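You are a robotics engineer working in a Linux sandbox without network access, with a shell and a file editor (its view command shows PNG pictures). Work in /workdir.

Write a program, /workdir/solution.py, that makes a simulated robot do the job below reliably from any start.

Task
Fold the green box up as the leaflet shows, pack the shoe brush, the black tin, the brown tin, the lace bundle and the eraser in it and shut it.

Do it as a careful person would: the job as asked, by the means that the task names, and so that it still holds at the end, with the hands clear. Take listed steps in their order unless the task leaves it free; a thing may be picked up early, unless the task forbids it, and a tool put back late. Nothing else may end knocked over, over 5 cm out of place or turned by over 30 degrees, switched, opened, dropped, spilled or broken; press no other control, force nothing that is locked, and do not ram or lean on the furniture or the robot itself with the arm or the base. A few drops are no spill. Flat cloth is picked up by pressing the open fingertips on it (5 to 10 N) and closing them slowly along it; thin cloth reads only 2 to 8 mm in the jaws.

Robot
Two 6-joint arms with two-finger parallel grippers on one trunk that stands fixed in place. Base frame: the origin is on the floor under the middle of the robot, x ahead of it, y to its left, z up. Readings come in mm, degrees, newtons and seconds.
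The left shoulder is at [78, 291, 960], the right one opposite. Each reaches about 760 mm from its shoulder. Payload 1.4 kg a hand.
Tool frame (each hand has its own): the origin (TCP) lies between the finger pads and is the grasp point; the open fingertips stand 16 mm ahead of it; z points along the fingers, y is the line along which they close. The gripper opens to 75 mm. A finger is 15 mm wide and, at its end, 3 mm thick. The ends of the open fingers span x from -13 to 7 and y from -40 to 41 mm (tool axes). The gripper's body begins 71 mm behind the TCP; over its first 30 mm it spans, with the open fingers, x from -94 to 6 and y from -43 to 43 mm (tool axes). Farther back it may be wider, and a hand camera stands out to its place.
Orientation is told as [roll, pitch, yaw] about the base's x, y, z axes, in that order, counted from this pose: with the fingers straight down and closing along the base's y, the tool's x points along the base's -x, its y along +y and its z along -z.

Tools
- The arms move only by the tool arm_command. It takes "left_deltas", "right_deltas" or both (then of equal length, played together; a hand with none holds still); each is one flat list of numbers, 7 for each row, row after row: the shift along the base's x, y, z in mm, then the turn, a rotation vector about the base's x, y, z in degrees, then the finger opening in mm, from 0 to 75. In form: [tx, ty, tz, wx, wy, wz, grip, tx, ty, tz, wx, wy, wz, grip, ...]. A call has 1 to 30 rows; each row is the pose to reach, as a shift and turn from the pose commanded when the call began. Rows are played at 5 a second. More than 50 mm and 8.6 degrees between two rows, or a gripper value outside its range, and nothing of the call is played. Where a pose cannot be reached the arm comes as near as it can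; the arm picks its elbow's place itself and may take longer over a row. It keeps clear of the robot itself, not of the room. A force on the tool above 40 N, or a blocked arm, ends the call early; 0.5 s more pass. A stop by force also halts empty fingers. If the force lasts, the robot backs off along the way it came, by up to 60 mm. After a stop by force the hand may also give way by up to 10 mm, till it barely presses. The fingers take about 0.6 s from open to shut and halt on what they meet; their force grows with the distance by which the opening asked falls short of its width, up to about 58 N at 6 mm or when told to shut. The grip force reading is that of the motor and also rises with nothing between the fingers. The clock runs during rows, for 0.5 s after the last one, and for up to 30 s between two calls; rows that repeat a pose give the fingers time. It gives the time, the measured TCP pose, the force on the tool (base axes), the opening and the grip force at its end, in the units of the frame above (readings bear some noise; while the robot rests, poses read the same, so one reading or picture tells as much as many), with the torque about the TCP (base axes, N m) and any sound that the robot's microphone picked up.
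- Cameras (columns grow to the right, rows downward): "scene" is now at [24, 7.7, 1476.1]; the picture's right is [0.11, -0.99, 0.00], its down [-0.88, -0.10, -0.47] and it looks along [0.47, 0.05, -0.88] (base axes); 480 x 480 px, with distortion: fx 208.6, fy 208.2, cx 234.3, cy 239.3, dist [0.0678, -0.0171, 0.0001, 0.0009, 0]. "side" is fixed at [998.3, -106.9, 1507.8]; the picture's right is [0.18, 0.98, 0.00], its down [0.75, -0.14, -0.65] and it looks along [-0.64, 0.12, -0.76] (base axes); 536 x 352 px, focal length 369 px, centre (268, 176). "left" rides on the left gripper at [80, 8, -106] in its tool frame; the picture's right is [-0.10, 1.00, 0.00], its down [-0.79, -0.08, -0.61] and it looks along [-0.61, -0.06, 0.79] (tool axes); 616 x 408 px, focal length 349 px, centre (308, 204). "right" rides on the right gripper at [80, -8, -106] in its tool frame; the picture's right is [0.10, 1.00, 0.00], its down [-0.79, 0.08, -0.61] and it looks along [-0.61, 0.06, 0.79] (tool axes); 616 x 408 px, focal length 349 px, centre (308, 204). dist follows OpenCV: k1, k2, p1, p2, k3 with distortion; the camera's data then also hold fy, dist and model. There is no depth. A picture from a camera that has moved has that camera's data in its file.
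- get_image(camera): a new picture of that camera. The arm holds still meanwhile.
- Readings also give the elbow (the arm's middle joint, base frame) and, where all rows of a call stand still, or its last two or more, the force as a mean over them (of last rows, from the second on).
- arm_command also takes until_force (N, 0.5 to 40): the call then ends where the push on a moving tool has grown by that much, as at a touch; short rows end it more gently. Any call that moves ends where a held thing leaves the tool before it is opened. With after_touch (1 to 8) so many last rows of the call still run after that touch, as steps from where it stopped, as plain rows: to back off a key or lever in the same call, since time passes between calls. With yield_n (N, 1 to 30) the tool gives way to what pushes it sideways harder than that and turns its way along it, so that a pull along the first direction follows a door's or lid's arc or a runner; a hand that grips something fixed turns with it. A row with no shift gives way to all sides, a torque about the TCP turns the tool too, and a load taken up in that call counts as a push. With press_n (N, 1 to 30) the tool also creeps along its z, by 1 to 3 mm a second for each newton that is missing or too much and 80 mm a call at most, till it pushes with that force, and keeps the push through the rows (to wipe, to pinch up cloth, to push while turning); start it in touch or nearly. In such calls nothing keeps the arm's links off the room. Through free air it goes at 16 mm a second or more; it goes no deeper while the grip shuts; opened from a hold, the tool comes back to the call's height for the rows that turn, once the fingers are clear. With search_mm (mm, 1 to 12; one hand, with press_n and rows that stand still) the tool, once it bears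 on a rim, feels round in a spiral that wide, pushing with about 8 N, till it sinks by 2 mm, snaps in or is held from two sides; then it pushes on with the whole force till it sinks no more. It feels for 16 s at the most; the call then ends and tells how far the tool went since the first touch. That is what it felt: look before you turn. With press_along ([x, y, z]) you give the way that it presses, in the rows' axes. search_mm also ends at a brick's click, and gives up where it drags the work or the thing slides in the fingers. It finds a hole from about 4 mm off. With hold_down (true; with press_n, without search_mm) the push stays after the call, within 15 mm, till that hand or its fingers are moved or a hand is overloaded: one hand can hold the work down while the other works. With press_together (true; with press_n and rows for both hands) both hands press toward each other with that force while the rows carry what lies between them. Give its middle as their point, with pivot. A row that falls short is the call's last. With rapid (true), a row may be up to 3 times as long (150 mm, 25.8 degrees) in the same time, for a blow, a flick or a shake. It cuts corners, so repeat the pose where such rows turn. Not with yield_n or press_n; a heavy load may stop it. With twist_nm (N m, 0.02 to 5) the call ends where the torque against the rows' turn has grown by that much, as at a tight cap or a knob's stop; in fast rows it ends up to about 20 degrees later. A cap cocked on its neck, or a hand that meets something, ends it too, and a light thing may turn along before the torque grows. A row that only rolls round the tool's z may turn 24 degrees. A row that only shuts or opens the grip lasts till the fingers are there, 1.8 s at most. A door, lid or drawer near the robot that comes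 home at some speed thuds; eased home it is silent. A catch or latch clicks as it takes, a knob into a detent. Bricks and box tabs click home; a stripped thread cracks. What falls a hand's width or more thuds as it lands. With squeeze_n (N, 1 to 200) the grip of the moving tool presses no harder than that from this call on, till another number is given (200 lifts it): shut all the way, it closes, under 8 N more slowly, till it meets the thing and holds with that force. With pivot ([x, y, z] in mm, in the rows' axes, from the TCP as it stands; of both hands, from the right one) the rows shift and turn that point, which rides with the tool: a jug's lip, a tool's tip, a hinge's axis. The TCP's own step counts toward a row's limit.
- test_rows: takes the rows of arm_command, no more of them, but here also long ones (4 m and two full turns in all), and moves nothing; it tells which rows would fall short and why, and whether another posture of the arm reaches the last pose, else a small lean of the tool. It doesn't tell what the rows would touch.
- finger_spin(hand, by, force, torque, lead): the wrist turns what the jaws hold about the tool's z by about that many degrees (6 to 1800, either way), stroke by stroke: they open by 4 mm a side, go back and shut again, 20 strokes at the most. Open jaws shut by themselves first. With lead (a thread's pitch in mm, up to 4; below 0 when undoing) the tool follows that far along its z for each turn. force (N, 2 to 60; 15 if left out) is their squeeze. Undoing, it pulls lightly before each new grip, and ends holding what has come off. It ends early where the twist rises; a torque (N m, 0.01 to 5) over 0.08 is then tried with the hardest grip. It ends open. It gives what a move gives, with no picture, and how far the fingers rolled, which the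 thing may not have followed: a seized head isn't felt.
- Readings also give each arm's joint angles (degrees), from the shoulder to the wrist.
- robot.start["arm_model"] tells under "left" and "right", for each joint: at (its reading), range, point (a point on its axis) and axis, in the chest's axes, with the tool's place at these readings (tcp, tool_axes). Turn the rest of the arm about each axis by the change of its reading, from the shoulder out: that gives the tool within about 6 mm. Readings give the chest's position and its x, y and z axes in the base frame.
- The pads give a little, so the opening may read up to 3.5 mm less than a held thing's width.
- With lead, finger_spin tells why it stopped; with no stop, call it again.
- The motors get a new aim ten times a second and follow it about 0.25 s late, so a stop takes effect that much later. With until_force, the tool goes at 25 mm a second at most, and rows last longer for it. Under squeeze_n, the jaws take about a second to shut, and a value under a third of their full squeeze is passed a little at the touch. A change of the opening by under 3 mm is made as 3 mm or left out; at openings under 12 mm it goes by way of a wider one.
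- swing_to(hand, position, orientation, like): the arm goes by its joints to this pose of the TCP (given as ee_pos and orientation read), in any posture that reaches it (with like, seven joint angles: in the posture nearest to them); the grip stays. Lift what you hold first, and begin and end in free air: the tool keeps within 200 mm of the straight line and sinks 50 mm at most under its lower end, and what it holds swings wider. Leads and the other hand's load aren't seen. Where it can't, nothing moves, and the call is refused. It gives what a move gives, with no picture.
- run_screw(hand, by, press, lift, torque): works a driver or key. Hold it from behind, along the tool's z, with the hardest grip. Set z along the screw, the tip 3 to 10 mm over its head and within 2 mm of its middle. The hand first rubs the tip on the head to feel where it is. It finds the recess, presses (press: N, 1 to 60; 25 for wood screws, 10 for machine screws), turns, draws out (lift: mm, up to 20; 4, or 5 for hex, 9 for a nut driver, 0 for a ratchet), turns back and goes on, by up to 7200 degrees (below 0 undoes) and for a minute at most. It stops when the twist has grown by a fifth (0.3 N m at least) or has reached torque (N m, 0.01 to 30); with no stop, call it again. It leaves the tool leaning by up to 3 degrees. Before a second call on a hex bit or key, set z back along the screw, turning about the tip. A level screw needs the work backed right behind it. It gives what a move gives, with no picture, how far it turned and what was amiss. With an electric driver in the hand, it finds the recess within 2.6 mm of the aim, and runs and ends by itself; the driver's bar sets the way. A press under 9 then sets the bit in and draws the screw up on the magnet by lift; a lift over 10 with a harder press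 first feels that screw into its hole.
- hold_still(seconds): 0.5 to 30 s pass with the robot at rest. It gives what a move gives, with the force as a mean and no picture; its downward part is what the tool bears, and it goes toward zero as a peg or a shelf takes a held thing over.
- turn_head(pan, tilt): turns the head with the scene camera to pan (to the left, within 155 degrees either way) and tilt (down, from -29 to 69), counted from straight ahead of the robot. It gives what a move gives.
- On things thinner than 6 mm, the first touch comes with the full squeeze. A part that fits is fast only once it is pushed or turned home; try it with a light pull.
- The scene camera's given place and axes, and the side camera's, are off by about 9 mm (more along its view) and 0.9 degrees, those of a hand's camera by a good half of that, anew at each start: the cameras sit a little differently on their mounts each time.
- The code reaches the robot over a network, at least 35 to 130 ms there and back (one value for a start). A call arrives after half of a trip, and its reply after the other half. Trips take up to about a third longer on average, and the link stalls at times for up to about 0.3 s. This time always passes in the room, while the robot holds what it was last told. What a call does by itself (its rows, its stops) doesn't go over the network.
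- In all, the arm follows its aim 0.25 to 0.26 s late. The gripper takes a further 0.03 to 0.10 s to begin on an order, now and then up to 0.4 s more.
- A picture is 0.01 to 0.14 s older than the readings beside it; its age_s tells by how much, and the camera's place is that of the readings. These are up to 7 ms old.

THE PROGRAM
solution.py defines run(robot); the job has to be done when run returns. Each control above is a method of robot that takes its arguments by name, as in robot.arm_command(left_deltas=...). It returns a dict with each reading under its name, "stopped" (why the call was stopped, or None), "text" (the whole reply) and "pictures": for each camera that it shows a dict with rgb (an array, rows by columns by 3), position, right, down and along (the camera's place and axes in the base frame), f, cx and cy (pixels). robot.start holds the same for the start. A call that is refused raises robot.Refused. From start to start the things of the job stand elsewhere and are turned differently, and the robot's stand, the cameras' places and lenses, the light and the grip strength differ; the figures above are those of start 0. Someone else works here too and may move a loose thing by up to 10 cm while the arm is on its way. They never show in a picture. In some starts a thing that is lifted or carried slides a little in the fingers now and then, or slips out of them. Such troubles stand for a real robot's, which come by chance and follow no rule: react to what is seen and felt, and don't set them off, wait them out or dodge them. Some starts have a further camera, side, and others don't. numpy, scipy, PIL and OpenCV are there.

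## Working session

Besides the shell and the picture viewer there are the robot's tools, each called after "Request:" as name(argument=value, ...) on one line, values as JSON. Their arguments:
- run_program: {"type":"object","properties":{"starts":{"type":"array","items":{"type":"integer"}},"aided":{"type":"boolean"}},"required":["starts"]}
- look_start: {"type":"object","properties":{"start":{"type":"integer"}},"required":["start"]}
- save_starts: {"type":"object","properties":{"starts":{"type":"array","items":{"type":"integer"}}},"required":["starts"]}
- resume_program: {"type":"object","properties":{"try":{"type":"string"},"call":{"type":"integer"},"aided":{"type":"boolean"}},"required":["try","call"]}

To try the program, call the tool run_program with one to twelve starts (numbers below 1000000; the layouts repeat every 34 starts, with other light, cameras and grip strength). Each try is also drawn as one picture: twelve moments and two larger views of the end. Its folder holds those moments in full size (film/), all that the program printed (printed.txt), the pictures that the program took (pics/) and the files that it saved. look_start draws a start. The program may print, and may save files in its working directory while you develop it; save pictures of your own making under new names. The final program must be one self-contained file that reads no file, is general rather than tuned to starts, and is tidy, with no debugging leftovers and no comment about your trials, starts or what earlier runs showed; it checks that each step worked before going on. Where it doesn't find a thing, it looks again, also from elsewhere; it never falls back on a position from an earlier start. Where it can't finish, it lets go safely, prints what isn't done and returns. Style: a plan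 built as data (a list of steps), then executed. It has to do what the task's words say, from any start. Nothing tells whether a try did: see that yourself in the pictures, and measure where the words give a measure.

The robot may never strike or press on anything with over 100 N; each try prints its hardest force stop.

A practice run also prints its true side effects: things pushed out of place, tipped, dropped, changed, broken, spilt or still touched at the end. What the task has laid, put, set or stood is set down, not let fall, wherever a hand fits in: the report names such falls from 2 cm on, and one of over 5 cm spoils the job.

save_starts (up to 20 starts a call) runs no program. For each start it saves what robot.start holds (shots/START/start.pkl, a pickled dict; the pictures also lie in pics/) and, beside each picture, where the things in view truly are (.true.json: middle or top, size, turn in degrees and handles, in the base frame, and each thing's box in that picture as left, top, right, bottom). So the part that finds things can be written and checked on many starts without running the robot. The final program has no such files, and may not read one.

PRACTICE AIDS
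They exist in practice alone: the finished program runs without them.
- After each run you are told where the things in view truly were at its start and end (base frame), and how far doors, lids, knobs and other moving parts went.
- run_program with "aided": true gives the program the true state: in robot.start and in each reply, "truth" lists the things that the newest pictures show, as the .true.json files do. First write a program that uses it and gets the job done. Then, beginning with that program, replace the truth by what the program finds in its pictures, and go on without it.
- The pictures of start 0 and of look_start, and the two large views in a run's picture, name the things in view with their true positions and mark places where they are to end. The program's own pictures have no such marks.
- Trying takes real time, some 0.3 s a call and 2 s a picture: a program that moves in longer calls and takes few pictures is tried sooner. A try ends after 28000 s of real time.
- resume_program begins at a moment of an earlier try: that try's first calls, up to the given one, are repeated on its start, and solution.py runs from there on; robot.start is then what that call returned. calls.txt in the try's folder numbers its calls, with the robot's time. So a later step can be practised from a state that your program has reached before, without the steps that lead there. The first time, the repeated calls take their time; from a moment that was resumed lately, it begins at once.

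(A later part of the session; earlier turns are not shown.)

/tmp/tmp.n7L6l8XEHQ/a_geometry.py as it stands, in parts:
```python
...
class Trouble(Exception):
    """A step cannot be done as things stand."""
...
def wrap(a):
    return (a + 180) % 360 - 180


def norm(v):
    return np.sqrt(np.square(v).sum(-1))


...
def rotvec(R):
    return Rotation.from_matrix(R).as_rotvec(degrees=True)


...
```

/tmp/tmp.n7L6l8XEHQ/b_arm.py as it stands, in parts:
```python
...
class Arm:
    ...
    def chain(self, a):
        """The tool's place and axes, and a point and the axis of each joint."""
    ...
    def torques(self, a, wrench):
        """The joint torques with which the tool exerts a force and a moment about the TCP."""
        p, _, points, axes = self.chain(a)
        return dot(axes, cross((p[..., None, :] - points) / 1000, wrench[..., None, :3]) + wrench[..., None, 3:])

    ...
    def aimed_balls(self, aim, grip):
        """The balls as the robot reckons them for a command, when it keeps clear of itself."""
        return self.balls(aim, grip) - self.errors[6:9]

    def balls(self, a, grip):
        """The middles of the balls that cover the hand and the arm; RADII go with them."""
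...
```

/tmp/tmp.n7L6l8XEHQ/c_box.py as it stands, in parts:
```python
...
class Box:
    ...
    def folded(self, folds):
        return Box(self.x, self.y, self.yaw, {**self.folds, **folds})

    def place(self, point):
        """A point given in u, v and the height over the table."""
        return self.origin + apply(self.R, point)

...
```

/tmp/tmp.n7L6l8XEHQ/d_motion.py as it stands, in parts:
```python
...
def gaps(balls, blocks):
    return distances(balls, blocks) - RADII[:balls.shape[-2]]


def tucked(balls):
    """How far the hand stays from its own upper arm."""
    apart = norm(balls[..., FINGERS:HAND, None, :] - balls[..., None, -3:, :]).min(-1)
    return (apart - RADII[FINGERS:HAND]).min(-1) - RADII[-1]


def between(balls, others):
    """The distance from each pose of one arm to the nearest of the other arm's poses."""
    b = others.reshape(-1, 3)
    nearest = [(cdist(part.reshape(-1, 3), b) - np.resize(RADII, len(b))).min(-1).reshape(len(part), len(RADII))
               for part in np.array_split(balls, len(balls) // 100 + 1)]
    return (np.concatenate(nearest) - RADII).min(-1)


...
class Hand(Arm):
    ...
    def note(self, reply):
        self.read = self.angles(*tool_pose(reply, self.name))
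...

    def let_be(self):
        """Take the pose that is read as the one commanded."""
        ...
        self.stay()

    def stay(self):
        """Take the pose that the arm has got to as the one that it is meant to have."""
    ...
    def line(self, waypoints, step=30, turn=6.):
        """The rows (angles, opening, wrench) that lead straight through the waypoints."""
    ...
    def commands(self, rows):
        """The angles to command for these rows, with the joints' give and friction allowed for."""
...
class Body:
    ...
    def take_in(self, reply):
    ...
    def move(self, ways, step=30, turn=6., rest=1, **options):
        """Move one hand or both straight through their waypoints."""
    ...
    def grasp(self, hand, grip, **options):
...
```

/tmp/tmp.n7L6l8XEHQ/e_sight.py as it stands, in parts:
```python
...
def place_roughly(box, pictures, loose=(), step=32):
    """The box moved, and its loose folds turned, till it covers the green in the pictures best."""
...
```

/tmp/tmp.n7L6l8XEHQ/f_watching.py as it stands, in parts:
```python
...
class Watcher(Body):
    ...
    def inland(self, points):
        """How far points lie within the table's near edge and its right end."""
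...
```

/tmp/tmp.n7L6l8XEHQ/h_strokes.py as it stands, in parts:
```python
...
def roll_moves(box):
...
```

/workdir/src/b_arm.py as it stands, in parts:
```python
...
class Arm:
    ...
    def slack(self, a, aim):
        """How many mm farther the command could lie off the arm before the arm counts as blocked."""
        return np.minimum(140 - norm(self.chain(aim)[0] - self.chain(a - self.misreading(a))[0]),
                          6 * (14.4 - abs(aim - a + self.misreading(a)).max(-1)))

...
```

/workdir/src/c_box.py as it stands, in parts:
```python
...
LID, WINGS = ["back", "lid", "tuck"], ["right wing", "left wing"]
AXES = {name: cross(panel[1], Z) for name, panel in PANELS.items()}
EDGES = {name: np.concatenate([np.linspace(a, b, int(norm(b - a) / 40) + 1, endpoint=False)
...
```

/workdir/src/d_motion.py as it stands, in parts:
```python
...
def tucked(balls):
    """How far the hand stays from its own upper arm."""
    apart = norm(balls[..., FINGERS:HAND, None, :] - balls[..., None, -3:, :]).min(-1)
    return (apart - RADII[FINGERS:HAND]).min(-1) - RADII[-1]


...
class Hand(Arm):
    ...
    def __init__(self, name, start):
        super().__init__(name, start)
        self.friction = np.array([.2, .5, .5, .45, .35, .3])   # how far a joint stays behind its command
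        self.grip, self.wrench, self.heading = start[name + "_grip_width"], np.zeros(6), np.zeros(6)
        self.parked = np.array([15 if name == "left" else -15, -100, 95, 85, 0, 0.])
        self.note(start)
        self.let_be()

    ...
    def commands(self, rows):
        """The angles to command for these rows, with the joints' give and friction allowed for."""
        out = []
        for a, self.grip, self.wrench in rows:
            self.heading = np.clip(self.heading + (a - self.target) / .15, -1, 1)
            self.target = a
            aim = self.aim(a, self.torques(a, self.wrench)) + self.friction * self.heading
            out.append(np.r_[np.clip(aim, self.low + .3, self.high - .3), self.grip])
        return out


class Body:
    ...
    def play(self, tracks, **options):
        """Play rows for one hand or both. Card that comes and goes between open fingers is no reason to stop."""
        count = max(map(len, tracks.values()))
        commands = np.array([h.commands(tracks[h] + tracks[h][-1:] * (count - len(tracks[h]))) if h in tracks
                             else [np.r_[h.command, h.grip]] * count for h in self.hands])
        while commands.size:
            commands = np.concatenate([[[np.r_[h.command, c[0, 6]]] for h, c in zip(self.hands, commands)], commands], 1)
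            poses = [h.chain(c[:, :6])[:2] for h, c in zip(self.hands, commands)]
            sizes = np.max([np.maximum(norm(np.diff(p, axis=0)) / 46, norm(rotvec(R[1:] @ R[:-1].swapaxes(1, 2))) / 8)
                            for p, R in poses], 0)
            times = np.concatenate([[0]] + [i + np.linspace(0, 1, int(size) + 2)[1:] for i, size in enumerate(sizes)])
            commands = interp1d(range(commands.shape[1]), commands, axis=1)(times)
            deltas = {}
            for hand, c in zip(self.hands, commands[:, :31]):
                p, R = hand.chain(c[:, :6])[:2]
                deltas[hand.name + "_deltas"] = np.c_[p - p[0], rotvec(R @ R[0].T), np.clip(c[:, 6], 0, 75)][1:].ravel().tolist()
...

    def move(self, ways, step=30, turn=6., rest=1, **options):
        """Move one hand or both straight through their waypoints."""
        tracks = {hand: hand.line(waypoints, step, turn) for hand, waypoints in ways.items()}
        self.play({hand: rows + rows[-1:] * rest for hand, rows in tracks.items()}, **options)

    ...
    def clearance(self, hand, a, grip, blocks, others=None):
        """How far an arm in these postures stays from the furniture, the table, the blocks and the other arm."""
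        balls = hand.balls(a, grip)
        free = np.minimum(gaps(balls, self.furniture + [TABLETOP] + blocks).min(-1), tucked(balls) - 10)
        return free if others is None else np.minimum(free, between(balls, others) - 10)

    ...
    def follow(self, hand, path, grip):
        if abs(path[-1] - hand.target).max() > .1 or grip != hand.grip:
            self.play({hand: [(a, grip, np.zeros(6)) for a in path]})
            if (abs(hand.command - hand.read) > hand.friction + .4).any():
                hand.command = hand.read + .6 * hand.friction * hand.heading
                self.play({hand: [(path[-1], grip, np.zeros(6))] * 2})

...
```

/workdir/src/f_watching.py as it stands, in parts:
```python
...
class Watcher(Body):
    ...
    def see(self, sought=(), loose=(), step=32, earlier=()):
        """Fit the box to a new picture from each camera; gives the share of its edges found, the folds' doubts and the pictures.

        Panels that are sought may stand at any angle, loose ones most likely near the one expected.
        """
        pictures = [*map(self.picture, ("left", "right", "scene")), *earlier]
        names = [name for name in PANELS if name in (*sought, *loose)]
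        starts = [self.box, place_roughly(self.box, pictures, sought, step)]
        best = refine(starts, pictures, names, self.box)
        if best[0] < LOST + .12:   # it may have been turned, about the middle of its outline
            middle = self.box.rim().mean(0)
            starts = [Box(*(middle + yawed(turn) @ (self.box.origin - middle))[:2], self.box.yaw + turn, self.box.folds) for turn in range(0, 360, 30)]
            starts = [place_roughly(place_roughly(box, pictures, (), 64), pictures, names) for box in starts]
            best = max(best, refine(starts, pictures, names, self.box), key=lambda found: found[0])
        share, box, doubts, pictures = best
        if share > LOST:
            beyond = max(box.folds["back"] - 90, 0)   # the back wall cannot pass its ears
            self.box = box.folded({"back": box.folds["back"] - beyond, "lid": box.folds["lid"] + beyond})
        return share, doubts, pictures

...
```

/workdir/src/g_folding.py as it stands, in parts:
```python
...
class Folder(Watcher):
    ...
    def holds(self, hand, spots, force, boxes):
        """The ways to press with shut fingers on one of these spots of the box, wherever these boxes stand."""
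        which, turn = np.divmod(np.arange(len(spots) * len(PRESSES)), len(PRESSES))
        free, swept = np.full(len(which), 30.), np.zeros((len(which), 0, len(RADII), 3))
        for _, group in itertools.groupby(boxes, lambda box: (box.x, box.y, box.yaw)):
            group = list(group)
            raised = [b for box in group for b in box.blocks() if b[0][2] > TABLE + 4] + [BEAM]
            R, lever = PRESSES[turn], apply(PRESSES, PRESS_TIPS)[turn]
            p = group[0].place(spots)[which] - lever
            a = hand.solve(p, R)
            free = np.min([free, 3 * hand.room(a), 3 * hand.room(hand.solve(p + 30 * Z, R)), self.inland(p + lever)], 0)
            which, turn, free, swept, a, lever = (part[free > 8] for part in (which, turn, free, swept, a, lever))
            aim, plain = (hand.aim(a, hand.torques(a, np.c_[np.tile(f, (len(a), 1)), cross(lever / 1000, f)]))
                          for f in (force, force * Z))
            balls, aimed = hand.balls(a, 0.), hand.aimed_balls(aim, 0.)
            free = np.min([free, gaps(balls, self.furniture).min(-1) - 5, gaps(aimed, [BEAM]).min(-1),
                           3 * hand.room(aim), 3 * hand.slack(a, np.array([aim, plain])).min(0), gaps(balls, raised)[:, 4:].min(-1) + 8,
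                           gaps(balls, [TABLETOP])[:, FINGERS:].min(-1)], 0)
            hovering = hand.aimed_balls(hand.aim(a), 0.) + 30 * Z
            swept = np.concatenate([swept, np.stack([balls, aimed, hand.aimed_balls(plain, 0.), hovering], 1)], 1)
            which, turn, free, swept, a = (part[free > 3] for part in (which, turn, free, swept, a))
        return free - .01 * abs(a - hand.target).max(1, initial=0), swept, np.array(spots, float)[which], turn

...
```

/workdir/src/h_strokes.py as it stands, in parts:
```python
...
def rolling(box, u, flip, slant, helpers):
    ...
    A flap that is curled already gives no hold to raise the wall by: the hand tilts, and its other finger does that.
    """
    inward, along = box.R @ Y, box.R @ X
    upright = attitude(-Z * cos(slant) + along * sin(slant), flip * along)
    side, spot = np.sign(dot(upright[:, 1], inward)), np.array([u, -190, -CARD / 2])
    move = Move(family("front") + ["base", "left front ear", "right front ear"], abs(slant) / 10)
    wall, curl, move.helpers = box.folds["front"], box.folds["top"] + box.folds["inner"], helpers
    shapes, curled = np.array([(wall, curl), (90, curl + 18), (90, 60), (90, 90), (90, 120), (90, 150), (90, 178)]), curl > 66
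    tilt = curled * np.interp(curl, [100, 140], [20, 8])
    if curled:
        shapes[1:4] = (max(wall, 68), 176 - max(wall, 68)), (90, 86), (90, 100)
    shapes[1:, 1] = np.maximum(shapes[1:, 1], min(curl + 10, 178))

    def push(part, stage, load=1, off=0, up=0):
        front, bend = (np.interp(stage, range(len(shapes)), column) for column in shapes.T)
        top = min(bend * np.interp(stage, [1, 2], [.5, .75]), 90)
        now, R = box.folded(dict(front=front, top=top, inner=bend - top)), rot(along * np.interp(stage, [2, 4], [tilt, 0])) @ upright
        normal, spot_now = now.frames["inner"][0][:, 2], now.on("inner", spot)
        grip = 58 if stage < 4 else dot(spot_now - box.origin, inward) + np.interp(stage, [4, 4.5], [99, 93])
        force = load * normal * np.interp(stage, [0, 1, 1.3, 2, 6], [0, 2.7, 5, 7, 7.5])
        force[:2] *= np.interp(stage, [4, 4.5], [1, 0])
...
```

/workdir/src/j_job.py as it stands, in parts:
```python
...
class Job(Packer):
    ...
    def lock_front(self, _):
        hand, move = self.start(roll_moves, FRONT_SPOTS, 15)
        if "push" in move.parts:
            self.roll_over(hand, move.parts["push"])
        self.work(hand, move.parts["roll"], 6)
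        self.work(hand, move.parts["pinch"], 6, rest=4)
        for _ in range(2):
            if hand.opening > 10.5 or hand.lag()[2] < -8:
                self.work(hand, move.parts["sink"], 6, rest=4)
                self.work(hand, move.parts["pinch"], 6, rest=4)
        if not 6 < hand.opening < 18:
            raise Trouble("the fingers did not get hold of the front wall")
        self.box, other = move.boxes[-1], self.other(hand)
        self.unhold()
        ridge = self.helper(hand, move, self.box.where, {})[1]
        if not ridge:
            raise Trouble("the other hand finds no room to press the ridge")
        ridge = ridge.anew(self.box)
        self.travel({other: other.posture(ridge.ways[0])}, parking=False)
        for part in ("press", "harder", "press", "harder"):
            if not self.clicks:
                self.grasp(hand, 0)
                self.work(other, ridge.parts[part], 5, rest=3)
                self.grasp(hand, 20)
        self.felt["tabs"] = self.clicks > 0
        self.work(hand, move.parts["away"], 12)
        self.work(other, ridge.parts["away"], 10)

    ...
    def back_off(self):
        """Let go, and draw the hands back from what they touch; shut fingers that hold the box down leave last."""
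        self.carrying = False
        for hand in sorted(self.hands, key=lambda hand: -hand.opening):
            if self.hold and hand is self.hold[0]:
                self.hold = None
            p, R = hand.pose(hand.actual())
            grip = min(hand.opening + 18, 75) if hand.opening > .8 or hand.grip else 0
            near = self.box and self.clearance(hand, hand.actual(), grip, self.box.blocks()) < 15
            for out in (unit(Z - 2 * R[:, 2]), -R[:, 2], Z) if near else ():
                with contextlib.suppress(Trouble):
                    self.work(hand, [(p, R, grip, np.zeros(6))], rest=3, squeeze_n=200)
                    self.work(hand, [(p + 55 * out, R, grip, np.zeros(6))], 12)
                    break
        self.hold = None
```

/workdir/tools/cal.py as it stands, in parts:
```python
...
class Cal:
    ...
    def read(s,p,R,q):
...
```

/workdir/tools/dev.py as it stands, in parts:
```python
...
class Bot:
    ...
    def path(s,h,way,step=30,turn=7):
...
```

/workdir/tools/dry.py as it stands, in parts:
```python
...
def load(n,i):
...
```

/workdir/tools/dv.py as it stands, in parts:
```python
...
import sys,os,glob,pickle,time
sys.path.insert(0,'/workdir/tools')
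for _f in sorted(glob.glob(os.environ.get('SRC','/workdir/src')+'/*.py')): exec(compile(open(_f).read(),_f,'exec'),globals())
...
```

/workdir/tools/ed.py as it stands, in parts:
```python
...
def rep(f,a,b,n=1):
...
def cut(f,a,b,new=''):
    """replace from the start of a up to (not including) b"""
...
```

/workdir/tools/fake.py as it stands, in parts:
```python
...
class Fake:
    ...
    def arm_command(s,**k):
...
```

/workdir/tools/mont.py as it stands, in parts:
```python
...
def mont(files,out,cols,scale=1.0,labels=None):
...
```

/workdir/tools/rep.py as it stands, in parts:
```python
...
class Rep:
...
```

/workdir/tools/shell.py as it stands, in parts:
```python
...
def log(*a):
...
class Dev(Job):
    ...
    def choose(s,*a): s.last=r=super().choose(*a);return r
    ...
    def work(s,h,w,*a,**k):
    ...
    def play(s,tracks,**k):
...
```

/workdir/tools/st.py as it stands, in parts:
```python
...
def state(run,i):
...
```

```bash
cd /workdir; cat > tools/t.py <<'E'
import re,glob,numpy as np,collections
S=np.array([.716]*3+[5.2]*3);out=collections.defaultdict(list)
for f in glob.glob('runs/08[34]_start*/detail.txt'):
    for l in open(f):
        parts=re.findall(r'(\w) lag \[(.*?)\] F \[(.*?)\] dev \[(.*?)\] g([\d.]+)',l)
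        for h,lag,F,dev,g in parts:
            F=np.array(F.split(),float);d=np.array(dev.split(),float);n=np.linalg.norm(F)
            if n>7 and F[2]<-7: out[len(parts),round(-F[2])].append((round((d*d/S).sum()/n*17.45),f[5:17]))
for k,v in sorted(out.items()):
    if len(v)>8: print(k,len(v),np.percentile([x[0] for x in v],[50,90,99]).round(),sorted(set(v))[::-1][:40:8])
E
./py tools/t.py; f(){ awk -v a="^$2 " -v b="^$3 " '$0~a{p=1} $0~b{p=0} p' runs/084_start$1/log.txt | cut -c1-${4:-150}; }; for n in 109 122 102; do echo == $n; f $n 20 99 | grep -v spot | grep -vE '^  File|^    [a-z ~^]|^ *\^'; done; f 126 5 6 230 | grep -v see; grep -E "^#(3[5-9][0-9]|40[0-2]) " runs/084_start128/detail.txt | cut -d'|' -f1 | cut -c1-62 | head -24
```

```text
(1, 8) 144 [ 43.  67. 105.] [(151, '083_start0/d'), (70, '083_start6/d'), (64, '083_start6/d'), (59, '084_start122'), (57, '083_start6/d')]
(1, 9) 90 [48. 74. 95.] [(99, '083_start0/d'), (75, '084_start121'), (66, '083_start20/'), (60, '084_start128'), (56, '084_start109')]
(1, 11) 77 [ 50.  70. 115.] [(118, '083_start6/d'), (70, '084_start122'), (62, '083_start26/'), (56, '084_start122'), (51, '084_start128')]
(1, 12) 88 [64. 89. 99.] [(107, '084_start118'), (89, '083_start20/'), (83, '084_start115'), (77, '083_start20/'), (70, '084_start109')]
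(1, 14) 57 [36. 53. 97.] [(97, '083_start6/d'), (44, '084_start121'), (40, '084_start135'), (38, '083_start24/'), (34, '083_start20/')]
(1, 15) 111 [ 40.  86. 138.] [(144, '084_start129'), (103, '083_start0/d'), (83, '083_start0/d'), (73, '083_start33/'), (53, '083_start20/')]
(1, 22) 141 [57. 71. 92.] [(97, '083_start14/'), (76, '083_start0/d'), (70, '083_start30/'), (66, '084_start135'), (64, '084_start109')]
(1, 24) 22 [ 80.  90. 108.] [(111, '083_start14/'), (81, '083_start5/d'), (71, '084_start135')]
(2, 7) 42 [24. 50. 66.] [(70, '083_start24/'), (42, '083_start5/d'), (26, '083_start8/d'), (24, '083_start26/'), (20, '084_start107')]
(2, 8) 645 [ 39.  68. 121.] [(166, '083_start0/d'), (86, '083_start6/d'), (76, '084_start109'), (73, '083_start0/d'), (70, '083_start30/')]
(2, 9) 41 [52. 62. 63.] [(63, '084_start102'), (61, '084_start122'), (55, '083_start7/d'), (49, '083_start29/'), (47, '083_start33/')]
(2, 10) 58 [26. 54. 70.] [(75, '083_start14/'), (51, '083_start5/d'), (40, '084_start107'), (30, '083_start14/'), (16, '083_start5/d')]
(2, 11) 404 [50. 70. 79.] [(116, '083_start6/d'), (73, '083_start8/d'), (70, '084_start122'), (69, '083_start20/'), (65, '083_start20/')]
(2, 12) 257 [61. 85. 98.] [(100, '084_start118'), (91, '083_start6/d'), (85, '083_start6/d'), (83, '083_start20/'), (79, '084_start121')]
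(2, 15) 1153 [ 40.  70. 106.] [(112, '083_start6/d'), (105, '084_start102'), (95, '083_start8/d'), (87, '084_start115'), (84, '084_start128')]
== 109
20 shut the lid #795 t=1562 real=3249 cpu=163 rows=4552
  #800 see 0.79 p260 ~1.1 ~0.8 [399.  76.  14.] e [-1. -0. -0.] tuck=74-1 lw=94-0 rw=94-1 
  shift [-44.  41.  -3.]
  go l30 [carrying, left, -40, 0, 1] None
    #809 l lag [-0.3  0.1  0.3] g30.2
    #812 l lag [-1.4  0.4  1.8] g2.2 [356. 118.  11.]
    #814 l lag [-0.9 -1.   1.1] g30.0
    #816 l lag [-3.2  1.3 -2.7] g30.0
  go l22 [shutting, 0, -1, 15, -20] (array([ 60., -89.]), 487)
    #832 l lag [  0.2 -18.7 -22.1] g75.3 lid=46 tuck=71
    #835 l lag [ 0.4 -1.7 -0.3] g74.5 lid=22 tuck=76
shut the lid: the lid does not follow the fingers
    #837 r lag [ 0.9  0.5 -1. ] g0.0
    #839 r lag [ 1.6 -0.   0.1] g0.0
  #845 see 0.90 p281 ~1.6 ~1.9 [356. 119.  11.] e [-1. -2. -0.] back=41+0 lid=22-1 
  #850 see 0.78 p284 ~1.1 ~1.4 [356. 119.  11.] e [-1. -1.  0.] back=41-21 lid=22+29 tuck=76-23 
  #855 see 0.87 p287 ~1.1 ~0.8 [356. 119.  11.] e [-2. -0.  0.] tuck=76-0 lw=94-0 rw=94+0 
  #860 see 0.88 p290 ~0.8 ~0.6 [356. 119.  11.] e [-2. -0.  0.] tuck=76+0 lw=94+0 rw=94-0 
  go l18 [shutting, 0, -1, 15, -5] (array([ 60., -89.]), 487)
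    #873 l lag [-2.3  2.8  2.8] g74.8 back=41 lid=62
    #877 l lag [ 0.2 -8.1  5. ] g42.9 [352. 134.  11.] lid=87 tuck=91
    #879 l lag [  4.2 -10.9   5.5] g62.1 [354. 118.  10.] lid=92 tuck=88
    #881 l lag [  4.3 -11.    4.8] g61.8
    #884 l lag [-1.9  1.9 -2.5] g61.8
  #890 see 0.93 p302 ~1.3 ~1.3 [355. 118.  10.] e [-3. -1. -1.] back=88-0 lid=92-0 
== 122
20 shut the lid #796 t=1643 real=4299 cpu=197 rows=4744
  #802 see 0.89 p266 ~1.3 ~1.2 [445. 124.  75.] e [5. 2. 0.] tuck=74-4 lfe=90-8 lw=95-3 rw=94+2 
  shift [-99.  36. -59.]
  go l30 [carrying, left, 40, 15, 1] None
  #810 see 0.84 p270 [445. 124.  75.] e [4. 3. 1.] lfe=90-8 
    #812 l lag [-2.2  2.5 -0.9] g30.4
    #815 l lag [4.4 3.8 1.8] g2.1 [343. 163.  17.]
    #817 l lag [ 3.6 -1.   2.1] g30.2
    #819 l lag [ 0.1 -0.3 -0.7] g30.2
  #824 see 0.93 p277 [343. 163.  17.] e [3. 3. 0.] lfe=90-8 rfe=90-11 
  go l22 [shutting, 0, -1, 15, -5] (array([ 90., -89.]), 486)
  #829 see 0.90 p280 [343. 163.  17.] e [2. 3. 0.] lfe=90-8 rfe=90-10 
    #834 l lag [-1.9  4.4 -0.2] g74.9 top=83 inner=96 lid=62
    #839 l lag [  0.9 -10.7   2.4] g42.6 [336. 183.  17.] lid=87 tuck=91
    #841 l lag [  4.5 -17.3   4.4] g62.1 [339. 171.  17.] lid=92 tuck=89
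    #843 l lag [  4.3 -17.1   4.1] g61.9
step.action(job, step.thing)
TimeoutError


== 102
20 shut the lid #809 t=1656 real=4377 cpu=202 rows=4898
  #814 see 0.89 p263 ~1.4 ~1.1 [331. 123. 168.] e [-4. -1. -0.] tuck=75+2 lw=94-0 rw=93+0 
  shift [ 70.  -7. -44.]
  go l30 [carrying, left, 40, 15, 1] None
  #822 see 0.82 p267 [331. 123. 168.] e [-3. -1. -0.] lfe=90-9 
    #824 l lag [ 3.6 -1.  -6.1] g29.9
    #827 l lag [ 1.6  4.3 -6.1] g2.1 [406. 116. 126.]
    #829 l lag [ 4.  -0.5 -1.8] g30.2
    #831 l lag [ 0.2  0.  -0. ] g30.2
  #836 see 0.82 p274 [406. 116. 126.] e [-3. -4. -0.] lfe=90-10 
  go l20 [shutting, 50, 1, -15, -5] (array([-101.5,  -60. ]), 486)
  #842 see 0.81 p277 [406. 116. 126.] e [-4. -2. -0.] lfe=90-10 
~~~~~~~~~~^^^^^^^^^^^^^^^^^
TimeoutError


5 fold the left front ear in #225 t=512 real=1345 cpu=56 rows=1563
  shift [53. 82. 53.]
  go l30 [carrying, right, -40, -15, -1] None
  go r24 [pinching, left front ear, (-143.0, -132.0), -14.999999999999998, 1, 146, {left: 87}] (array([ 20., 118.]), 387)
fold the left front ear in: a move was cut short: left hand out of reach, approached as far as the arm can: row 17 (row 17: the arm would meet the robot's body; short by 15.0 mm and 4.0 degrees)
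  go r19 [pinching, left front ear, (-143.0, -132.0), -14.999999999999998, 1, 120, {left: 87}] (array([ 20., 118.]), 387)
fold the left front ear in: a move was cut short: left hand out of reach, approached as far as the arm can: row 7 (row 7: the arm would meet the robot's body; short by 20.0 mm and 4.0 degrees)
  go r19 [pinching, left front ear, (-143.0, -132.0), -14.999999999999998, 1, 95, {left: 87}] (array([65., 50.]), 147)
  go r19 [pinching, left front ear, (-143.0, -132.0), -0.0, 1, 146, {left: 87}] (array([ 65., 118.]), 111)
#350 r lag [-1.4  1.9 -0.2] F [0. 0. 0.] dev [ 0.1  0.5 -0.5 -
#354 l lag [ 1.6 -4.5  2.9] F [0. 0. 0.] dev [-0.2  0.2  0.2 -
#355 l lag [ 1.1 -3.4  2.1] F [  0.   0. -15.] dev [-0.   3.4 
#356 r lag [  0.3  22.4 -21.1] F [-0.  -0.  -4.3] dev [ 1.9  3
#357 r lag [  0.2  23.1 -20.8] F [ 0.  -0.5 -4.3] dev [ 1.8  3
#358 r lag [ -0.1  23.7 -20.6] F [ 0.   0.1 -1.3] dev [ 1.8  3
#359 r lag [  0.   22.6 -21.2] F [ 0.  -0.5 -4.3] dev [ 1.7  3
#360 r lag [  0.   23.5 -20.3] F [ 0.   0.1 -1.3] dev [ 2.   3
#361 r lag [  0.2  21.9 -20.6] F [ 0.  -0.5 -4.3] dev [ 1.6  3
#362 r lag [ -0.3  22.7 -20.6] F [ 0.   0.1 -1.3] dev [ 1.7  3
#363 r lag [ -0.1  21.7 -20.7] F [ 0.  -0.5 -4.3] dev [ 1.8  3
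#364 r lag [  0.   22.4 -20.1] F [ 0.   0.1 -1.3] dev [ 1.9  3
#365 r lag [ -0.2  21.4 -20.5] F [ 0.  -0.5 -4.3] dev [ 1.7  3
#366 r lag [ -1.5  20.5 -19.8] F [ 0.   0.1 -1.3] dev [ 1.7  3
#367 r lag [ -1.2  19.3 -20.4] F [ 0.  -0.5 -4.3] dev [ 1.5  3
#368 r lag [ -1.4  20.  -19.5] F [ 0.   0.1 -1.3] dev [ 1.6  3
#369 r lag [ -1.5  18.9 -20.1] F [ 0.  -0.5 -4.3] dev [ 1.6  3
#370 r lag [ -1.6  19.6 -19.5] F [ 0.   0.1 -1.3] dev [ 1.6  3
#371 r lag [ -1.7  18.3 -20. ] F [ 0.  -0.5 -4.3] dev [ 1.5  3
#372 r lag [ -3.6  14.9 -18.6] F [ 0.   0.1 -1.3] dev [ 1.3  3
#373 r lag [ -3.   14.2 -18.2] F [ 0.  -0.5 -4.3] dev [ 1.3  3
#374 r lag [ -3.5  12.9 -18.5] F [ 0.   0.1 -1.3] dev [ 1.2  3
#375 r lag [ -3.7  12.4 -17.7] F [ 0.  -0.5 -4.3] dev [ 1.2  3
#376 r lag [ -4.   12.9 -18.1] F [ 0.   0.1 -1.3] dev [ 1.2  3
```

```bash
cd /workdir; grep -E "^#(31[0-9]|32[0-9]|33[0-8]) " runs/084_start128/detail.txt | sed -E 's/dev \[[^]]*\]//g' | cut -c1-70; cat > tools/t.py <<'E'
from why import *
import glob
for f in sorted(glob.glob('runs/08[234]_start*/log.txt')):
    L=open(f).read().split('\n');pos=None;pend=None
    for l in L:
        m=re.search(r'see [\d.]+ p\d+.*?\[(.*?)\] e',l)
        if m:
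            p=np.array(m[1].split(),float)
            if pend and '~' in l:
                if pos is not None and ('101.5' in pend[1] or abs(wrap(p[2]-pos[2]))>6): print(f[5:-8],pend,(p-pos).round())
                pend=None
            pos=p
        if 'shift' in l: pos=None
        m=re.search(r'go \w+ \[(swinging, tuck, \(-?\d+|pinching, tuck, \(-?\d+|pinching, \w+ wing).*array\(\[(.*?)\]',l)
        if m: pend=m[1],m[2]
for f in glob.glob('runs/084_start126/stop_*'):
    was,tr,text,now=pickle.load(open(f,'rb'));h=was[0];c=np.array(copy.deepcopy(h).commands(tr['left']))[:,:6];k=int(re.search(r'row (\d+)',text)[1])
    b=h.aimed_balls(c[min(k,len(c)-1)],0.);print(f,len(c),c[min(k,len(c)-1)],now[0].read,tucked(b).round(),gaps(b,[BEAM]).min().round(),gaps(b,[BEAM]).argmin(),(norm(b[:HAND]-h.foot)-RADII[:HAND]).min().round(),between(b[None],now[1].aimed_balls(now[1].command,0.)))
from rep import Rep
R=Rep('084_start128');I=(99,100,101,105,106,107)
mont([Image.open(R.files[i]) for i in I],'/workdir/v/a.png',3,1,[str(i) for i in I])
E
./py tools/t.py
```

```text
#311 r lag [1.2 3.8 0.8] F [-0.   0.9 -7. ]  g57.4/0 | l lag [ 1.3 -3.
#312 r lag [ 1.8  5.4 -1.8] F [ 0.   0.  -7.1]  g57.4/0 | l lag [ 0.3 
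#313 r lag [ 1.8  6.9 -3.9] F [ 0.  -0.9 -7.1]  g57.4/0 | l lag [ 0.3 
#314 r lag [ 2.2  8.5 -6.1] F [-0.  -1.9 -6.9]  g57.4/0 | l lag [ 0.8 
#315 r lag [ 2.4 10.1 -8.1] F [ 0.  -2.8 -6.7]  g57.6/0 | l lag [ 0.6 
#316 r lag [1.  4.5 1.3] F [-0.   0.5 -2. ]  g57.4/0 | l lag [ 0.7 -4.
#317 r lag [ 1.7 10.8 -4.5] F [-0.  -3.6 -6.3]  g48.6/0 | l lag [ 0.9 
#320 r lag [-1.2 -2.1 -7.6] F [ 0.   0.  -0.3]  g11.8/5 | l lag [-0.1 
#321 r lag [-1.2 -1.4 -6.8] F [0. 0. 0.]  g8.3/34 | l lag [ 0.1 -4.2 -
#322 l lag [-0.4  0.  -0.8] F [0. 0. 0.]  g0.0/35 |
#323 l lag [ 0.9 -2.2  2.5] F [0. 0. 0.]  g0.0/35 |
#324 r lag [-1.1 -1.2 -6.7] F [0. 0. 0.]  g8.3/34 |
#325 l lag [ 1.4 -2.2 -5.9] F [  0.   0. -24.]  g0.0/35 |
#326 r lag [ 0.1 -1.3 -3.4] F [0. 0. 0.]  g20.3/0 |
#327 r lag [ 0.1 -1.2 -3.3] F [0. 0. 0.]  g8.3/50 |
#328 l lag [ 2.4 -5.3 -0.5] F [  0.   0. -29.]  g0.0/35 |
#329 r lag [ 4.6 -0.1 -0.9] F [0. 0. 0.]  g20.3/0 |
#330 r lag [ 4.4 -0.8 -0.8] F [0. 0. 0.]  g8.3/50 |
#331 l lag [ 1.  -1.9 -4.2] F [  0.   0. -24.]  g0.0/36 |
#332 r lag [ 4.5 -0.5 -0.8] F [0. 0. 0.]  g20.3/0 |
#333 r lag [ 4.2 -0.7 -0.4] F [0. 0. 0.]  g8.3/50 |
#334 l lag [ 1.8 -3.3 -1. ] F [  0.   0. -29.]  g0.0/35 |
#335 r lag [ 4.4 -0.3 -0.5] F [0. 0. 0.]  g20.3/0 |
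#336 r lag [-0.4  1.3 -3.2] F [0. 0. 0.]  g23.4/0 |
#337 l lag [ 0.8  0.2 -1. ] F [0. 0. 0.]  g0.0/35 |
#338 l lag [ 1.7 -1.7  1.3] F [0. 0. 0.]  g75.0/0 |
082_start0 ('swinging, tuck, (-60', '101.5, -60. ') [0. 0. 0.]
082_start0 ('swinging, tuck, (-60', '101.5, -60. ') [ 0. -1.  1.]
082_start0 ('pinching, tuck, (0', '101.5,  20. ') [ 1. -1.  1.]
082_start0 ('pinching, tuck, (40', '-101.5,   20. ') [6. 2. 0.]
082_start0 ('pinching, tuck, (-40', '-101.5,   20. ') [1. 1. 0.]
082_start10 ('swinging, tuck, (-60', '101.5, -60. ') [-1. -1.  0.]
082_start10 ('pinching, tuck, (0', ' 0., 10.') [-58.  39. -42.]
082_start14 ('swinging, tuck, (-60', '101.5, -60. ') [0. 0. 0.]
082_start14 ('pinching, tuck, (0', '101.5, -60. ') [0. 0. 1.]
082_start17 ('swinging, tuck, (0', '-101.5,  -60. ') [1. 1. 0.]
082_start17 ('pinching, tuck, (0', '101.5,  20. ') [3. 0. 1.]
082_start2 ('swinging, tuck, (0', '101.5, -60. ') [0. 0. 0.]
082_start2 ('pinching, tuck, (40', '101.5, -60. ') [-29.  -1.  -3.]
082_start20 ('swinging, tuck, (-60', '101.5, -60. ') [-1.  0.  0.]
082_start24 ('swinging, tuck, (-60', '101.5, -60. ') [-1.  0.  0.]
082_start24 ('pinching, tuck, (40', '-101.5,  -60. ') [0. 2. 0.]
082_start29 ('swinging, tuck, (-60', '101.5, -60. ') [ 1.  1. -1.]
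082_start5 ('swinging, tuck, (-60', '101.5, -60. ') [ 6.  6. -4.]
082_start7 ('swinging, tuck, (-60', '101.5, -60. ') [-1. -1.  0.]
082_start8 ('swinging, tuck, (0', '101.5, -60. ') [ 1.  1. -1.]
083_start14 ('swinging, tuck, (-60', '101.5, -60. ') [-1. -1.  1.]
083_start20 ('swinging, tuck, (-60', '101.5, -60. ') [-1.  0.  0.]
083_start20 ('pinching, tuck, (0', '101.5, -60. ') [0. 0. 0.]
083_start24 ('swinging, tuck, (-60', '101.5, -60. ') [-1. -1.  0.]
083_start24 ('pinching, tuck, (40', '-101.5,  -60. ') [1. 0. 0.]
083_start26 ('swinging, tuck, (-60', '101.5, -60. ') [-1.  0.  0.]
083_start26 ('pinching, right wing', '-45.,  10.') [32.  4. 19.]
083_start29 ('swinging, tuck, (-60', '101.5, -60. ') [0. 0. 0.]
083_start29 ('pinching, tuck, (0', '-101.5,  -60. ') [ 0.  0. -1.]
083_start30 ('swinging, tuck, (-60', '101.5, -60. ') [ 1. -2.  2.]
083_start30 ('pinching, tuck, (0', '101.5,  20. ') [4. 1. 2.]
083_start33 ('swinging, tuck, (-60', '101.5, -60. ') [-1. -1.  1.]
083_start33 ('pinching, tuck, (-40', '101.5, -60. ') [ 0. -2.  0.]
083_start5 ('swinging, tuck, (-60', '101.5, -60. ') [ 0. -2.  1.]
083_start6 ('swinging, tuck, (0', '-101.5,  -60. ') [1. 1. 0.]
083_start6 ('pinching, tuck, (40', '-101.5,  -30. ') [0. 1. 0.]
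083_start7 ('swinging, tuck, (0', '101.5, -60. ') [ 9. 10. -6.]
083_start7 ('pinching, tuck, (0', '101.5, -60. ') [0. 0. 0.]
083_start7 ('pinching, tuck, (0', '-101.5,  -30. ') [-87.  53. -14.]
083_start8 ('swinging, tuck, (0', '101.5, -60. ') [-1.  0.  1.]
083_start8 ('pinching, tuck, (0', '-101.5,  -30. ') [1. 0. 0.]
084_start102 ('swinging, tuck, (0', '-101.5,  -60. ') [ 0. -1.  0.]
084_start102 ('pinching, tuck, (0', '-101.5,  -60. ') [-1.  0. -1.]
084_start107 ('swinging, tuck, (-60', '101.5, -60. ') [ 7.  6. -4.]
084_start107 ('pinching, tuck, (40', '101.5, -60. ') [0. 0. 0.]
084_start109 ('swinging, tuck, (0', '101.5, -60. ') [ 1. -2.  1.]
084_start109 ('pinching, tuck, (0', '-101.5,  -60. ') [ 2. -1. -1.]
084_start115 ('swinging, tuck, (-60', '101.5, -60. ') [0. 0. 1.]
084_start118 ('swinging, tuck, (0', '-101.5,  -60. ') [1. 0. 0.]
084_start118 ('pinching, tuck, (0', '-101.5,  -60. ') [ 2.  1. -1.]
084_start121 ('swinging, tuck, (-60', '101.5, -60. ') [-1. -1.  0.]
084_start122 ('swinging, tuck, (-60', '101.5, -60. ') [-1.  0.  1.]
084_start122 ('pinching, tuck, (0', '101.5,  20. ') [4. 0. 1.]
084_start126 ('swinging, tuck, (0', '101.5, -60. ') [0. 0. 0.]
084_start128 ('swinging, tuck, (0', '-101.5,  -60. ') [1. 0. 0.]
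084_start135 ('swinging, tuck, (-60', '101.5, -60. ') [-24. -86.  39.]
runs/084_start126/stop_248.pkl 8 [  4.2 -61.5 117.5  74.2 -18.5 100. ] [  4.8 -65.7 116.2  76.3 -17.7 100.5] 128.0 21.0 3 175.0 [197.3]
runs/084_start126/stop_242.pkl 14 [  4.2 -61.5 117.4  74.2 -17.8 100.6] [  5.  -64.6 116.5  75.  -20.   99.7] 127.0 22.0 3 176.0 [207.1]
```

View /workdir/v/a.png

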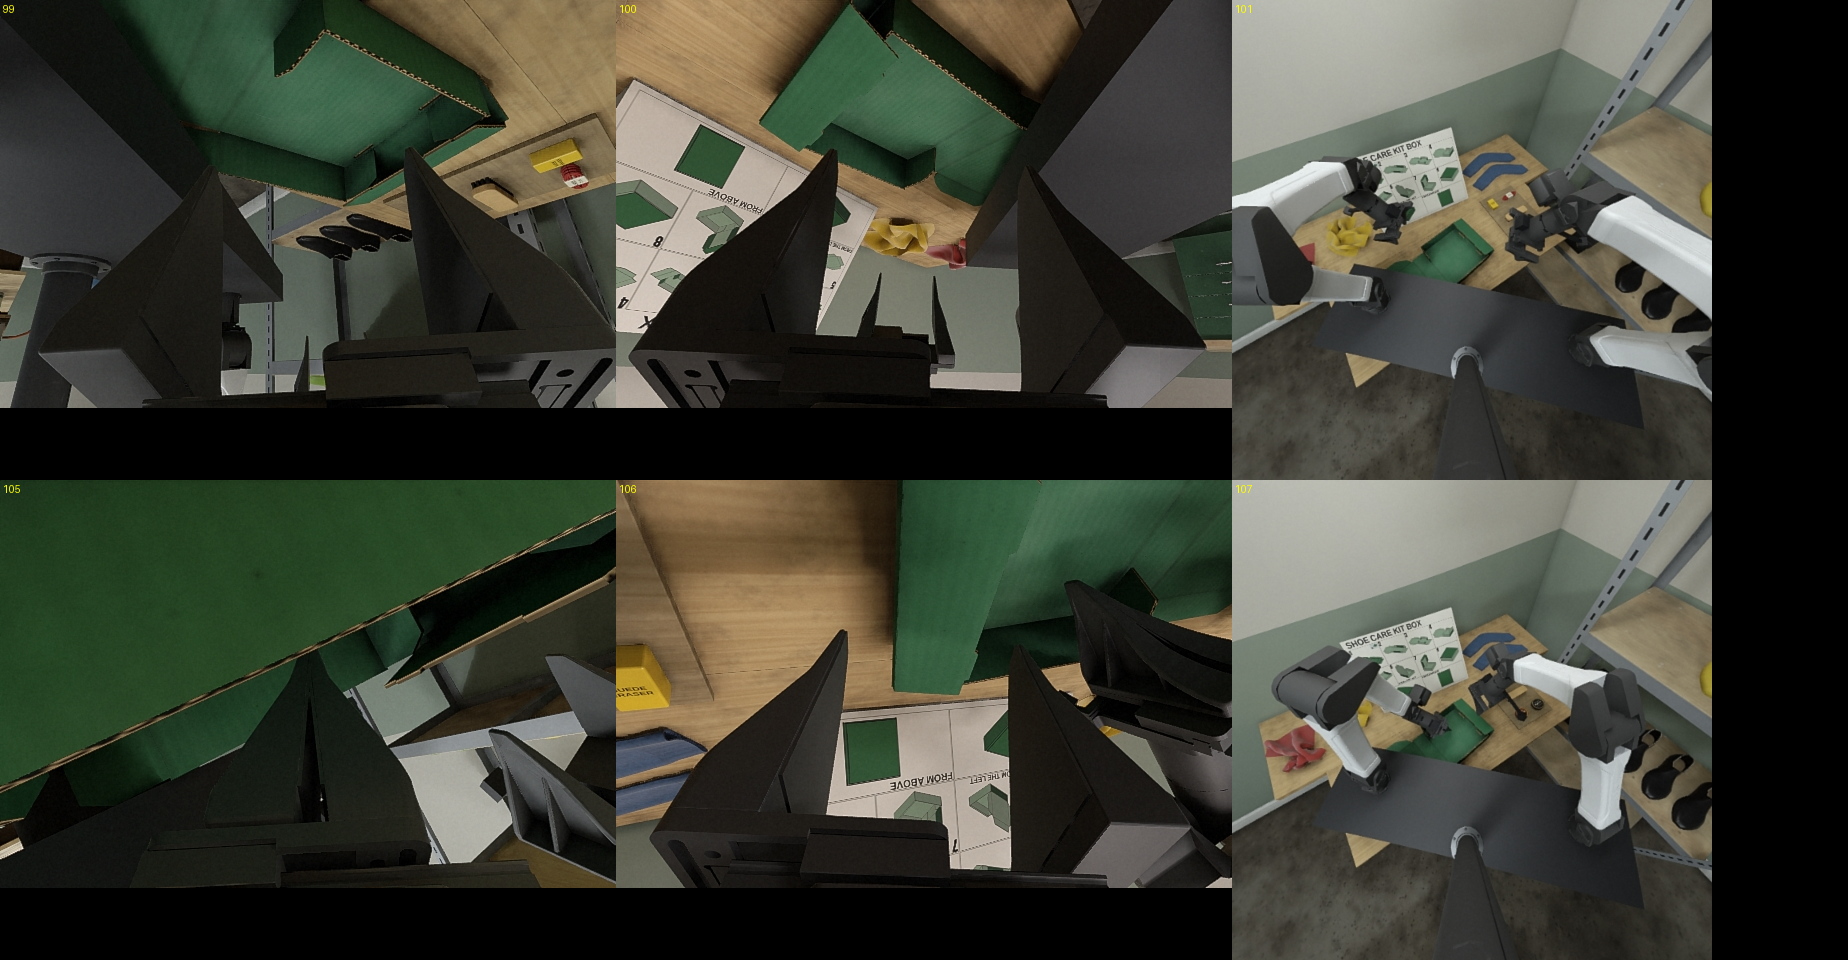

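```bash
cd /workdir; cat > /tmp/e2.py <<'E'
import sys;sys.path.insert(0,'/workdir/tools')
from ed import *
rep('b','return np.minimum(140 - norm(','return np.minimum(128 - norm(')
rep('d','''    """How far the hand stays from its own upper arm."""
    apart = norm(balls[..., FINGERS:HAND, None, :] - balls[..., None, -3:, :]).min(-1)
''','''    """How far the hand stays from its own upper arm and its shoulder."""
    shoulder = 2 * balls[..., -1:, :] - balls[..., -2:-1, :]
    arm = np.concatenate([balls[..., -3:, :], shoulder, shoulder - 45 * Z], -2)
    apart = norm(balls[..., FINGERS:HAND, None, :] - arm[..., None, :, :]).min(-1)
''')
rep('d','''        self.note(start)
''','''        self.snags = []   # postures that the robot would not go on from
        self.note(start)
''')
rep('d','''        """The angles to command for these rows, with the joints' give and friction allowed for."""''',
'''        """The angles to command for these rows, with the joints' give and friction allowed for.

        A force is cut down if its command would lie so far off that the arm counts as blocked.
        """''')
rep('d','''            aim = self.aim(a, self.torques(a, self.wrench)) + self.friction * self.heading
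''','''            aims = self.aim(a, np.array([0 * a, self.torques(a, self.wrench)]))
            share = 100 / max(norm(np.subtract(*self.chain(aims)[0])), 100)
            aim = aims[0] + share * (aims[1] - aims[0]) + self.friction * self.heading
''')
cut('d','''            poses = [h.chain(c[:, :6])[:2] for h, c in zip(self.hands, commands)]''','''    def move(self, ways''','''            commands, deltas = self.subdivided(commands), {}
            for hand, c in zip(self.hands, commands[:, :31]):
                p, R = hand.chain(c[:, :6])[:2]
                deltas[hand.name + "_deltas"] = np.c_[p - p[0], rotvec(R @ R[0].T), np.clip(c[:, 6], 0, 75)][1:].ravel().tolist()
                hand.command = c[-1, :6]
            self.take_in(self.robot.arm_command(**deltas, **options))
            stopped = self.reply["stopped"] or ""
            short = [hand for hand in self.hands if self.fell_short(hand, not stopped)]
            if "left the tool" in stopped and not self.carrying and not short:
                for hand in self.hands:
                    hand.command = hand.read
                row = re.search(r"row (\\d+)", stopped)
                commands = commands[:, min(int(row[1]) if row else 30, 30, commands.shape[1] - 1):]
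            elif stopped or short:
                for hand in self.hands:
                    hand.let_be() if stopped or hand in short else hand.stay()
                for hand in short:
                    hand.snags.append(hand.target)
                raise Trouble(f"a move was cut short: {stopped or 'a pose is out of reach'}")
            else:
                commands = commands[:, 31:]

    def subdivided(self, commands):
        """The commands of both hands, with more of them put in where a row would be too long."""
        while True:
            poses = [hand.chain(c[:, :6])[:2] for hand, c in zip(self.hands, commands)]
            sizes = np.max([np.maximum(norm(np.diff(p, axis=0)) / 46, norm(rotvec(R[1:] @ R[:-1].swapaxes(1, 2))) / 8)
                            for p, R in poses], 0)
            if sizes.max() < 1.04:
                return commands
            times = np.concatenate([[0]] + [i + np.linspace(0, 1, int(size) + 2)[1:] for i, size in enumerate(sizes)])
            commands = interp1d(range(commands.shape[1]), commands, axis=1)(times)

    def fell_short(self, hand, finished):
        """Whether the last call could not bring a hand near to where it was sent."""
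        told = " ".join(line for line in self.reply["text"].split("\\n") if line.startswith(hand.name) and "out of reach" in line)
        return finished and abs(hand.command - hand.read).max() > 22 or any(
            float(mm) > 12 or float(degrees) > 7 for mm, degrees in re.findall(r"short by ([\\d.]+) mm and ([\\d.]+)", told))

''')
rep('d','''        return free if others is None else''','''        for snag in hand.snags:
            free = np.minimum(free, 2 * norm(a - snag) - 20)
        return free if others is None else''')
rep('d','''            self.play({hand: [(a, grip, np.zeros(6)) for a in path]})
''','''            rows, snags = [(a, grip, np.zeros(6)) for a in [hand.target, *path]], len(hand.snags)
            try:
                self.play({hand: rows[1:]})
            except Trouble:
                if len(hand.snags) > snags:   # the way that it came leads out again
                    self.play({hand: rows[cdist(path, [hand.target]).argmin()::-1][:5]})
                raise
''')
# holds
rep('g','''self.inland(p + lever)], 0)''','''self.inland(p + lever) - 20], 0)''')
rep('g','''        return free - .01 * abs(a - hand.target).max(1, initial=0), swept''','''        free *= .75 ** np.array([self.tried[hand.name, t] for t in turn])
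        return free - .01 * abs(a - hand.target).max(1, initial=0), swept''')
rep('j','''            if self.hold and hand is self.hold[0]:
                self.hold = None
''','''            if self.hold and hand is self.hold[0]:
                self.tried[hand.name, self.hold[1][1]] += 1
                self.hold = None
''')
# the locked front
rep('c','''AXES = {''','''LOCKED = {**dict.fromkeys(["left", "right", "front", "top", *FRONT_EARS], 90.), "inner": 88.}   # once the tabs are home
AXES = {''')
rep('f','''        names = [name for name in PANELS if name in (*sought, *loose)]
        starts = [self.box, place_roughly(self.box, pictures, sought, step)]
''','''        fixed = LOCKED if self.clicks else {}
        names = [name for name in PANELS if name in (*sought, *loose) and name not in fixed]
        starts = [self.box, place_roughly(self.box, pictures, [name for name in sought if name not in fixed], step)]
''')
rep('f','''self.box = box.folded({"back": box.folds["back"] - beyond, "lid": box.folds["lid"] + beyond})''','''self.box = box.folded({**fixed, "back": box.folds["back"] - beyond, "lid": box.folds["lid"] + beyond})''')
# ridge and curled flap
rep('j','''        for part in ("press", "harder", "press", "harder"):
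            if not self.clicks:
                self.grasp(hand, 0)
                self.work(other, ridge.parts[part], 5, rest=3)
''','''        press, harder = ridge.parts["press"], ridge.parts["harder"]
        for waypoints, inward in ((press, 0), (harder, 0), *((press + harder, inward) for inward in (-4, 4, -7))):
            if not self.clicks:
                self.grasp(hand, 0)
                self.work(other, waypoints, 5, inward * self.box.R[:, 1], rest=3)
''')
rep('h','''    shapes[1:, 1] = np.maximum(shapes[1:, 1], min(curl + 10, 178))
''','''    first = 3 if curled else 1   # a curled flap is not pressed until the wall stands, or it would jam on the ears
    shapes[first:, 1] = np.maximum(shapes[first:, 1], min(curl + 10, 178))
''')
rep('h','''    tilt = curled * np.interp(curl, [100, 140], [20, 8])
''','''    tilt = 20 * curled
''')
E
./py /tmp/e2.py; cat > tools/t.py <<'E'
from why import *
from st import state
B=state('084_start135',11);print('inland',B.inland(B.box.place((101.5,-60,0))),B.inland(B.box.origin),B.table[0])
was,tr,text,now=pickle.load(open(f'runs/084_start108/stop_23.pkl','rb'));h=was[0];print('tucked',tucked(h.balls(h.command,75.)),tucked(h.balls(h.parked,75.)))
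B=state('084_start128',9);B.box=Box(300,119,53,{**B.box.folds,'front':52,'top':54,'inner':54})
sc,h,m,hold=B.choose(roll_moves(B.box),B.box.where,FRONT_SPOTS,15);print(sc,m.name)
for p,R,g,w in m.parts['push']+m.parts['roll'][:3]:
    t=[((p+R@[0,s*g/2,16]-B.box.origin)@B.box.R)[1:].round() for s in (1,-1)];print(*t,round(g),(w[:3]@B.box.R)[1:])
E
./py tools/t.py; grep -n "def refine" -A25 src/e_sight.py
```

```text
inland 158.22900920048627 143.99866759608992 [ 490.6 -364.9  740. ]
tucked 16.044005661149384 68.60837543996512
19.892165404189022 ['rolling', -65, -1, 20]
[-92.  78.] [-156.   54.] 68 [0. 0.]
[-88.  66.] [-152.   43.] 68 [0. 0.]
[-84.  66.] [-144.   44.] 64 [ 0.1 -0.5]
[-79.  65.] [-135.   45.] 59 [ 0.2 -0.9]
[-75.  64.] [-127.   45.] 55 [ 0.2 -1.4]
[-71.  63.] [-118.   46.] 50 [ 0.1 -1.9]
[-65.  64.] [-113.   46.] 51 [ 1.2 -3.2]
[-59.  64.] [-107.   47.] 51 [ 2.3 -3.9]
[-54.  64.] [-102.   47.] 52 [ 3.3 -4.4]
[-48.  64.] [-97.  46.] 52 [ 4.3 -4.9]
[-47.  58.] [-96.  42.] 52 [ 3.2 -4.9]
[-47.  52.] [-96.  39.] 50 [ 2.  -4.8]
[-48.  46.] [-96.  35.] 49 [ 0.8 -4.7]
[-50.  40.] [-96.  32.] 47 [-0.3 -4.4]
[-50.  40.] [-97.  33.] 47 [-0.9 -4.4]
[-50.  39.] [-98.  35.] 48 [-1.4 -4.4]
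[-50.  39.] [-98.  37.] 48 [-2.  -4.4]
[-50.  39.] [-99.  39.] 49 [-3.6 -6.3]
[-53.  34.] [-96.  34.] 43 [-2.2 -5.8]
[-56.  30.] [-93.  30.] 37 [ 0.  -5.2]
[-59.  26.] [-92.  26.] 33 [ 0.  -4.5]
216:def refine(starts, pictures, names, expected):
217-    """The best fit from one of these boxes with these folds left free: its share, the box, its doubts and the pictures as moved."""
218-    fits = [(*fit(box, moved, freedom(6, 2, 1, names)), moved) for box in starts for moved in [list(map(copy.copy, pictures))]]
219-    box, share, doubts, pictures = max(fits, key=lambda found: found[1])
220-    for _ in range(2 * bool(names)):
221-        before, (box, leads) = box, scan(box, pictures, names, expected)
222-        jump = max(abs(box.folds[name] - before.folds[name]) for name in names)
223-        box, share, doubts = fit(box, pictures, freedom(6, 2, 1, names), (5, 3, 3))
224-        doubts.update({name: max(doubts[name], 10 - lead) for name, lead in leads.items()})
225-        if jump < 5:
226-            break
227-    return share, box, doubts, pictures
228-
229-
230-def locate(picture, box):
231-    """Move a camera whose place is only roughly known till the box's edges fit; gives the share of them that do."""
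232-    seen = place_roughly(box, [picture], step=16)
233-    turn = box.R @ seen.R.T
234-    picture.eye, picture.axes = box.origin + turn @ (picture.eye - seen.origin), turn @ picture.axes
235-    picture.doubt, doubt = np.repeat([20, 4], 3), picture.doubt
236-    share = fit(box, [picture], freedom(.01, .01), np.ceil(np.geomspace(picture.f / 14, 3, 14)))[1]
237-    picture.doubt, picture.slip = doubt, np.zeros(6)
238-    return share
239-
240-
241-FINGER_EDGE = np.array([(6.5, 43.5, -2), (6.5, 40.1, 14.8), (6.5, 39.3, 16), (6.5, 37.7, 16), (-5.5, 37.5, 16), (-24, 37.5, -2.5)])
```

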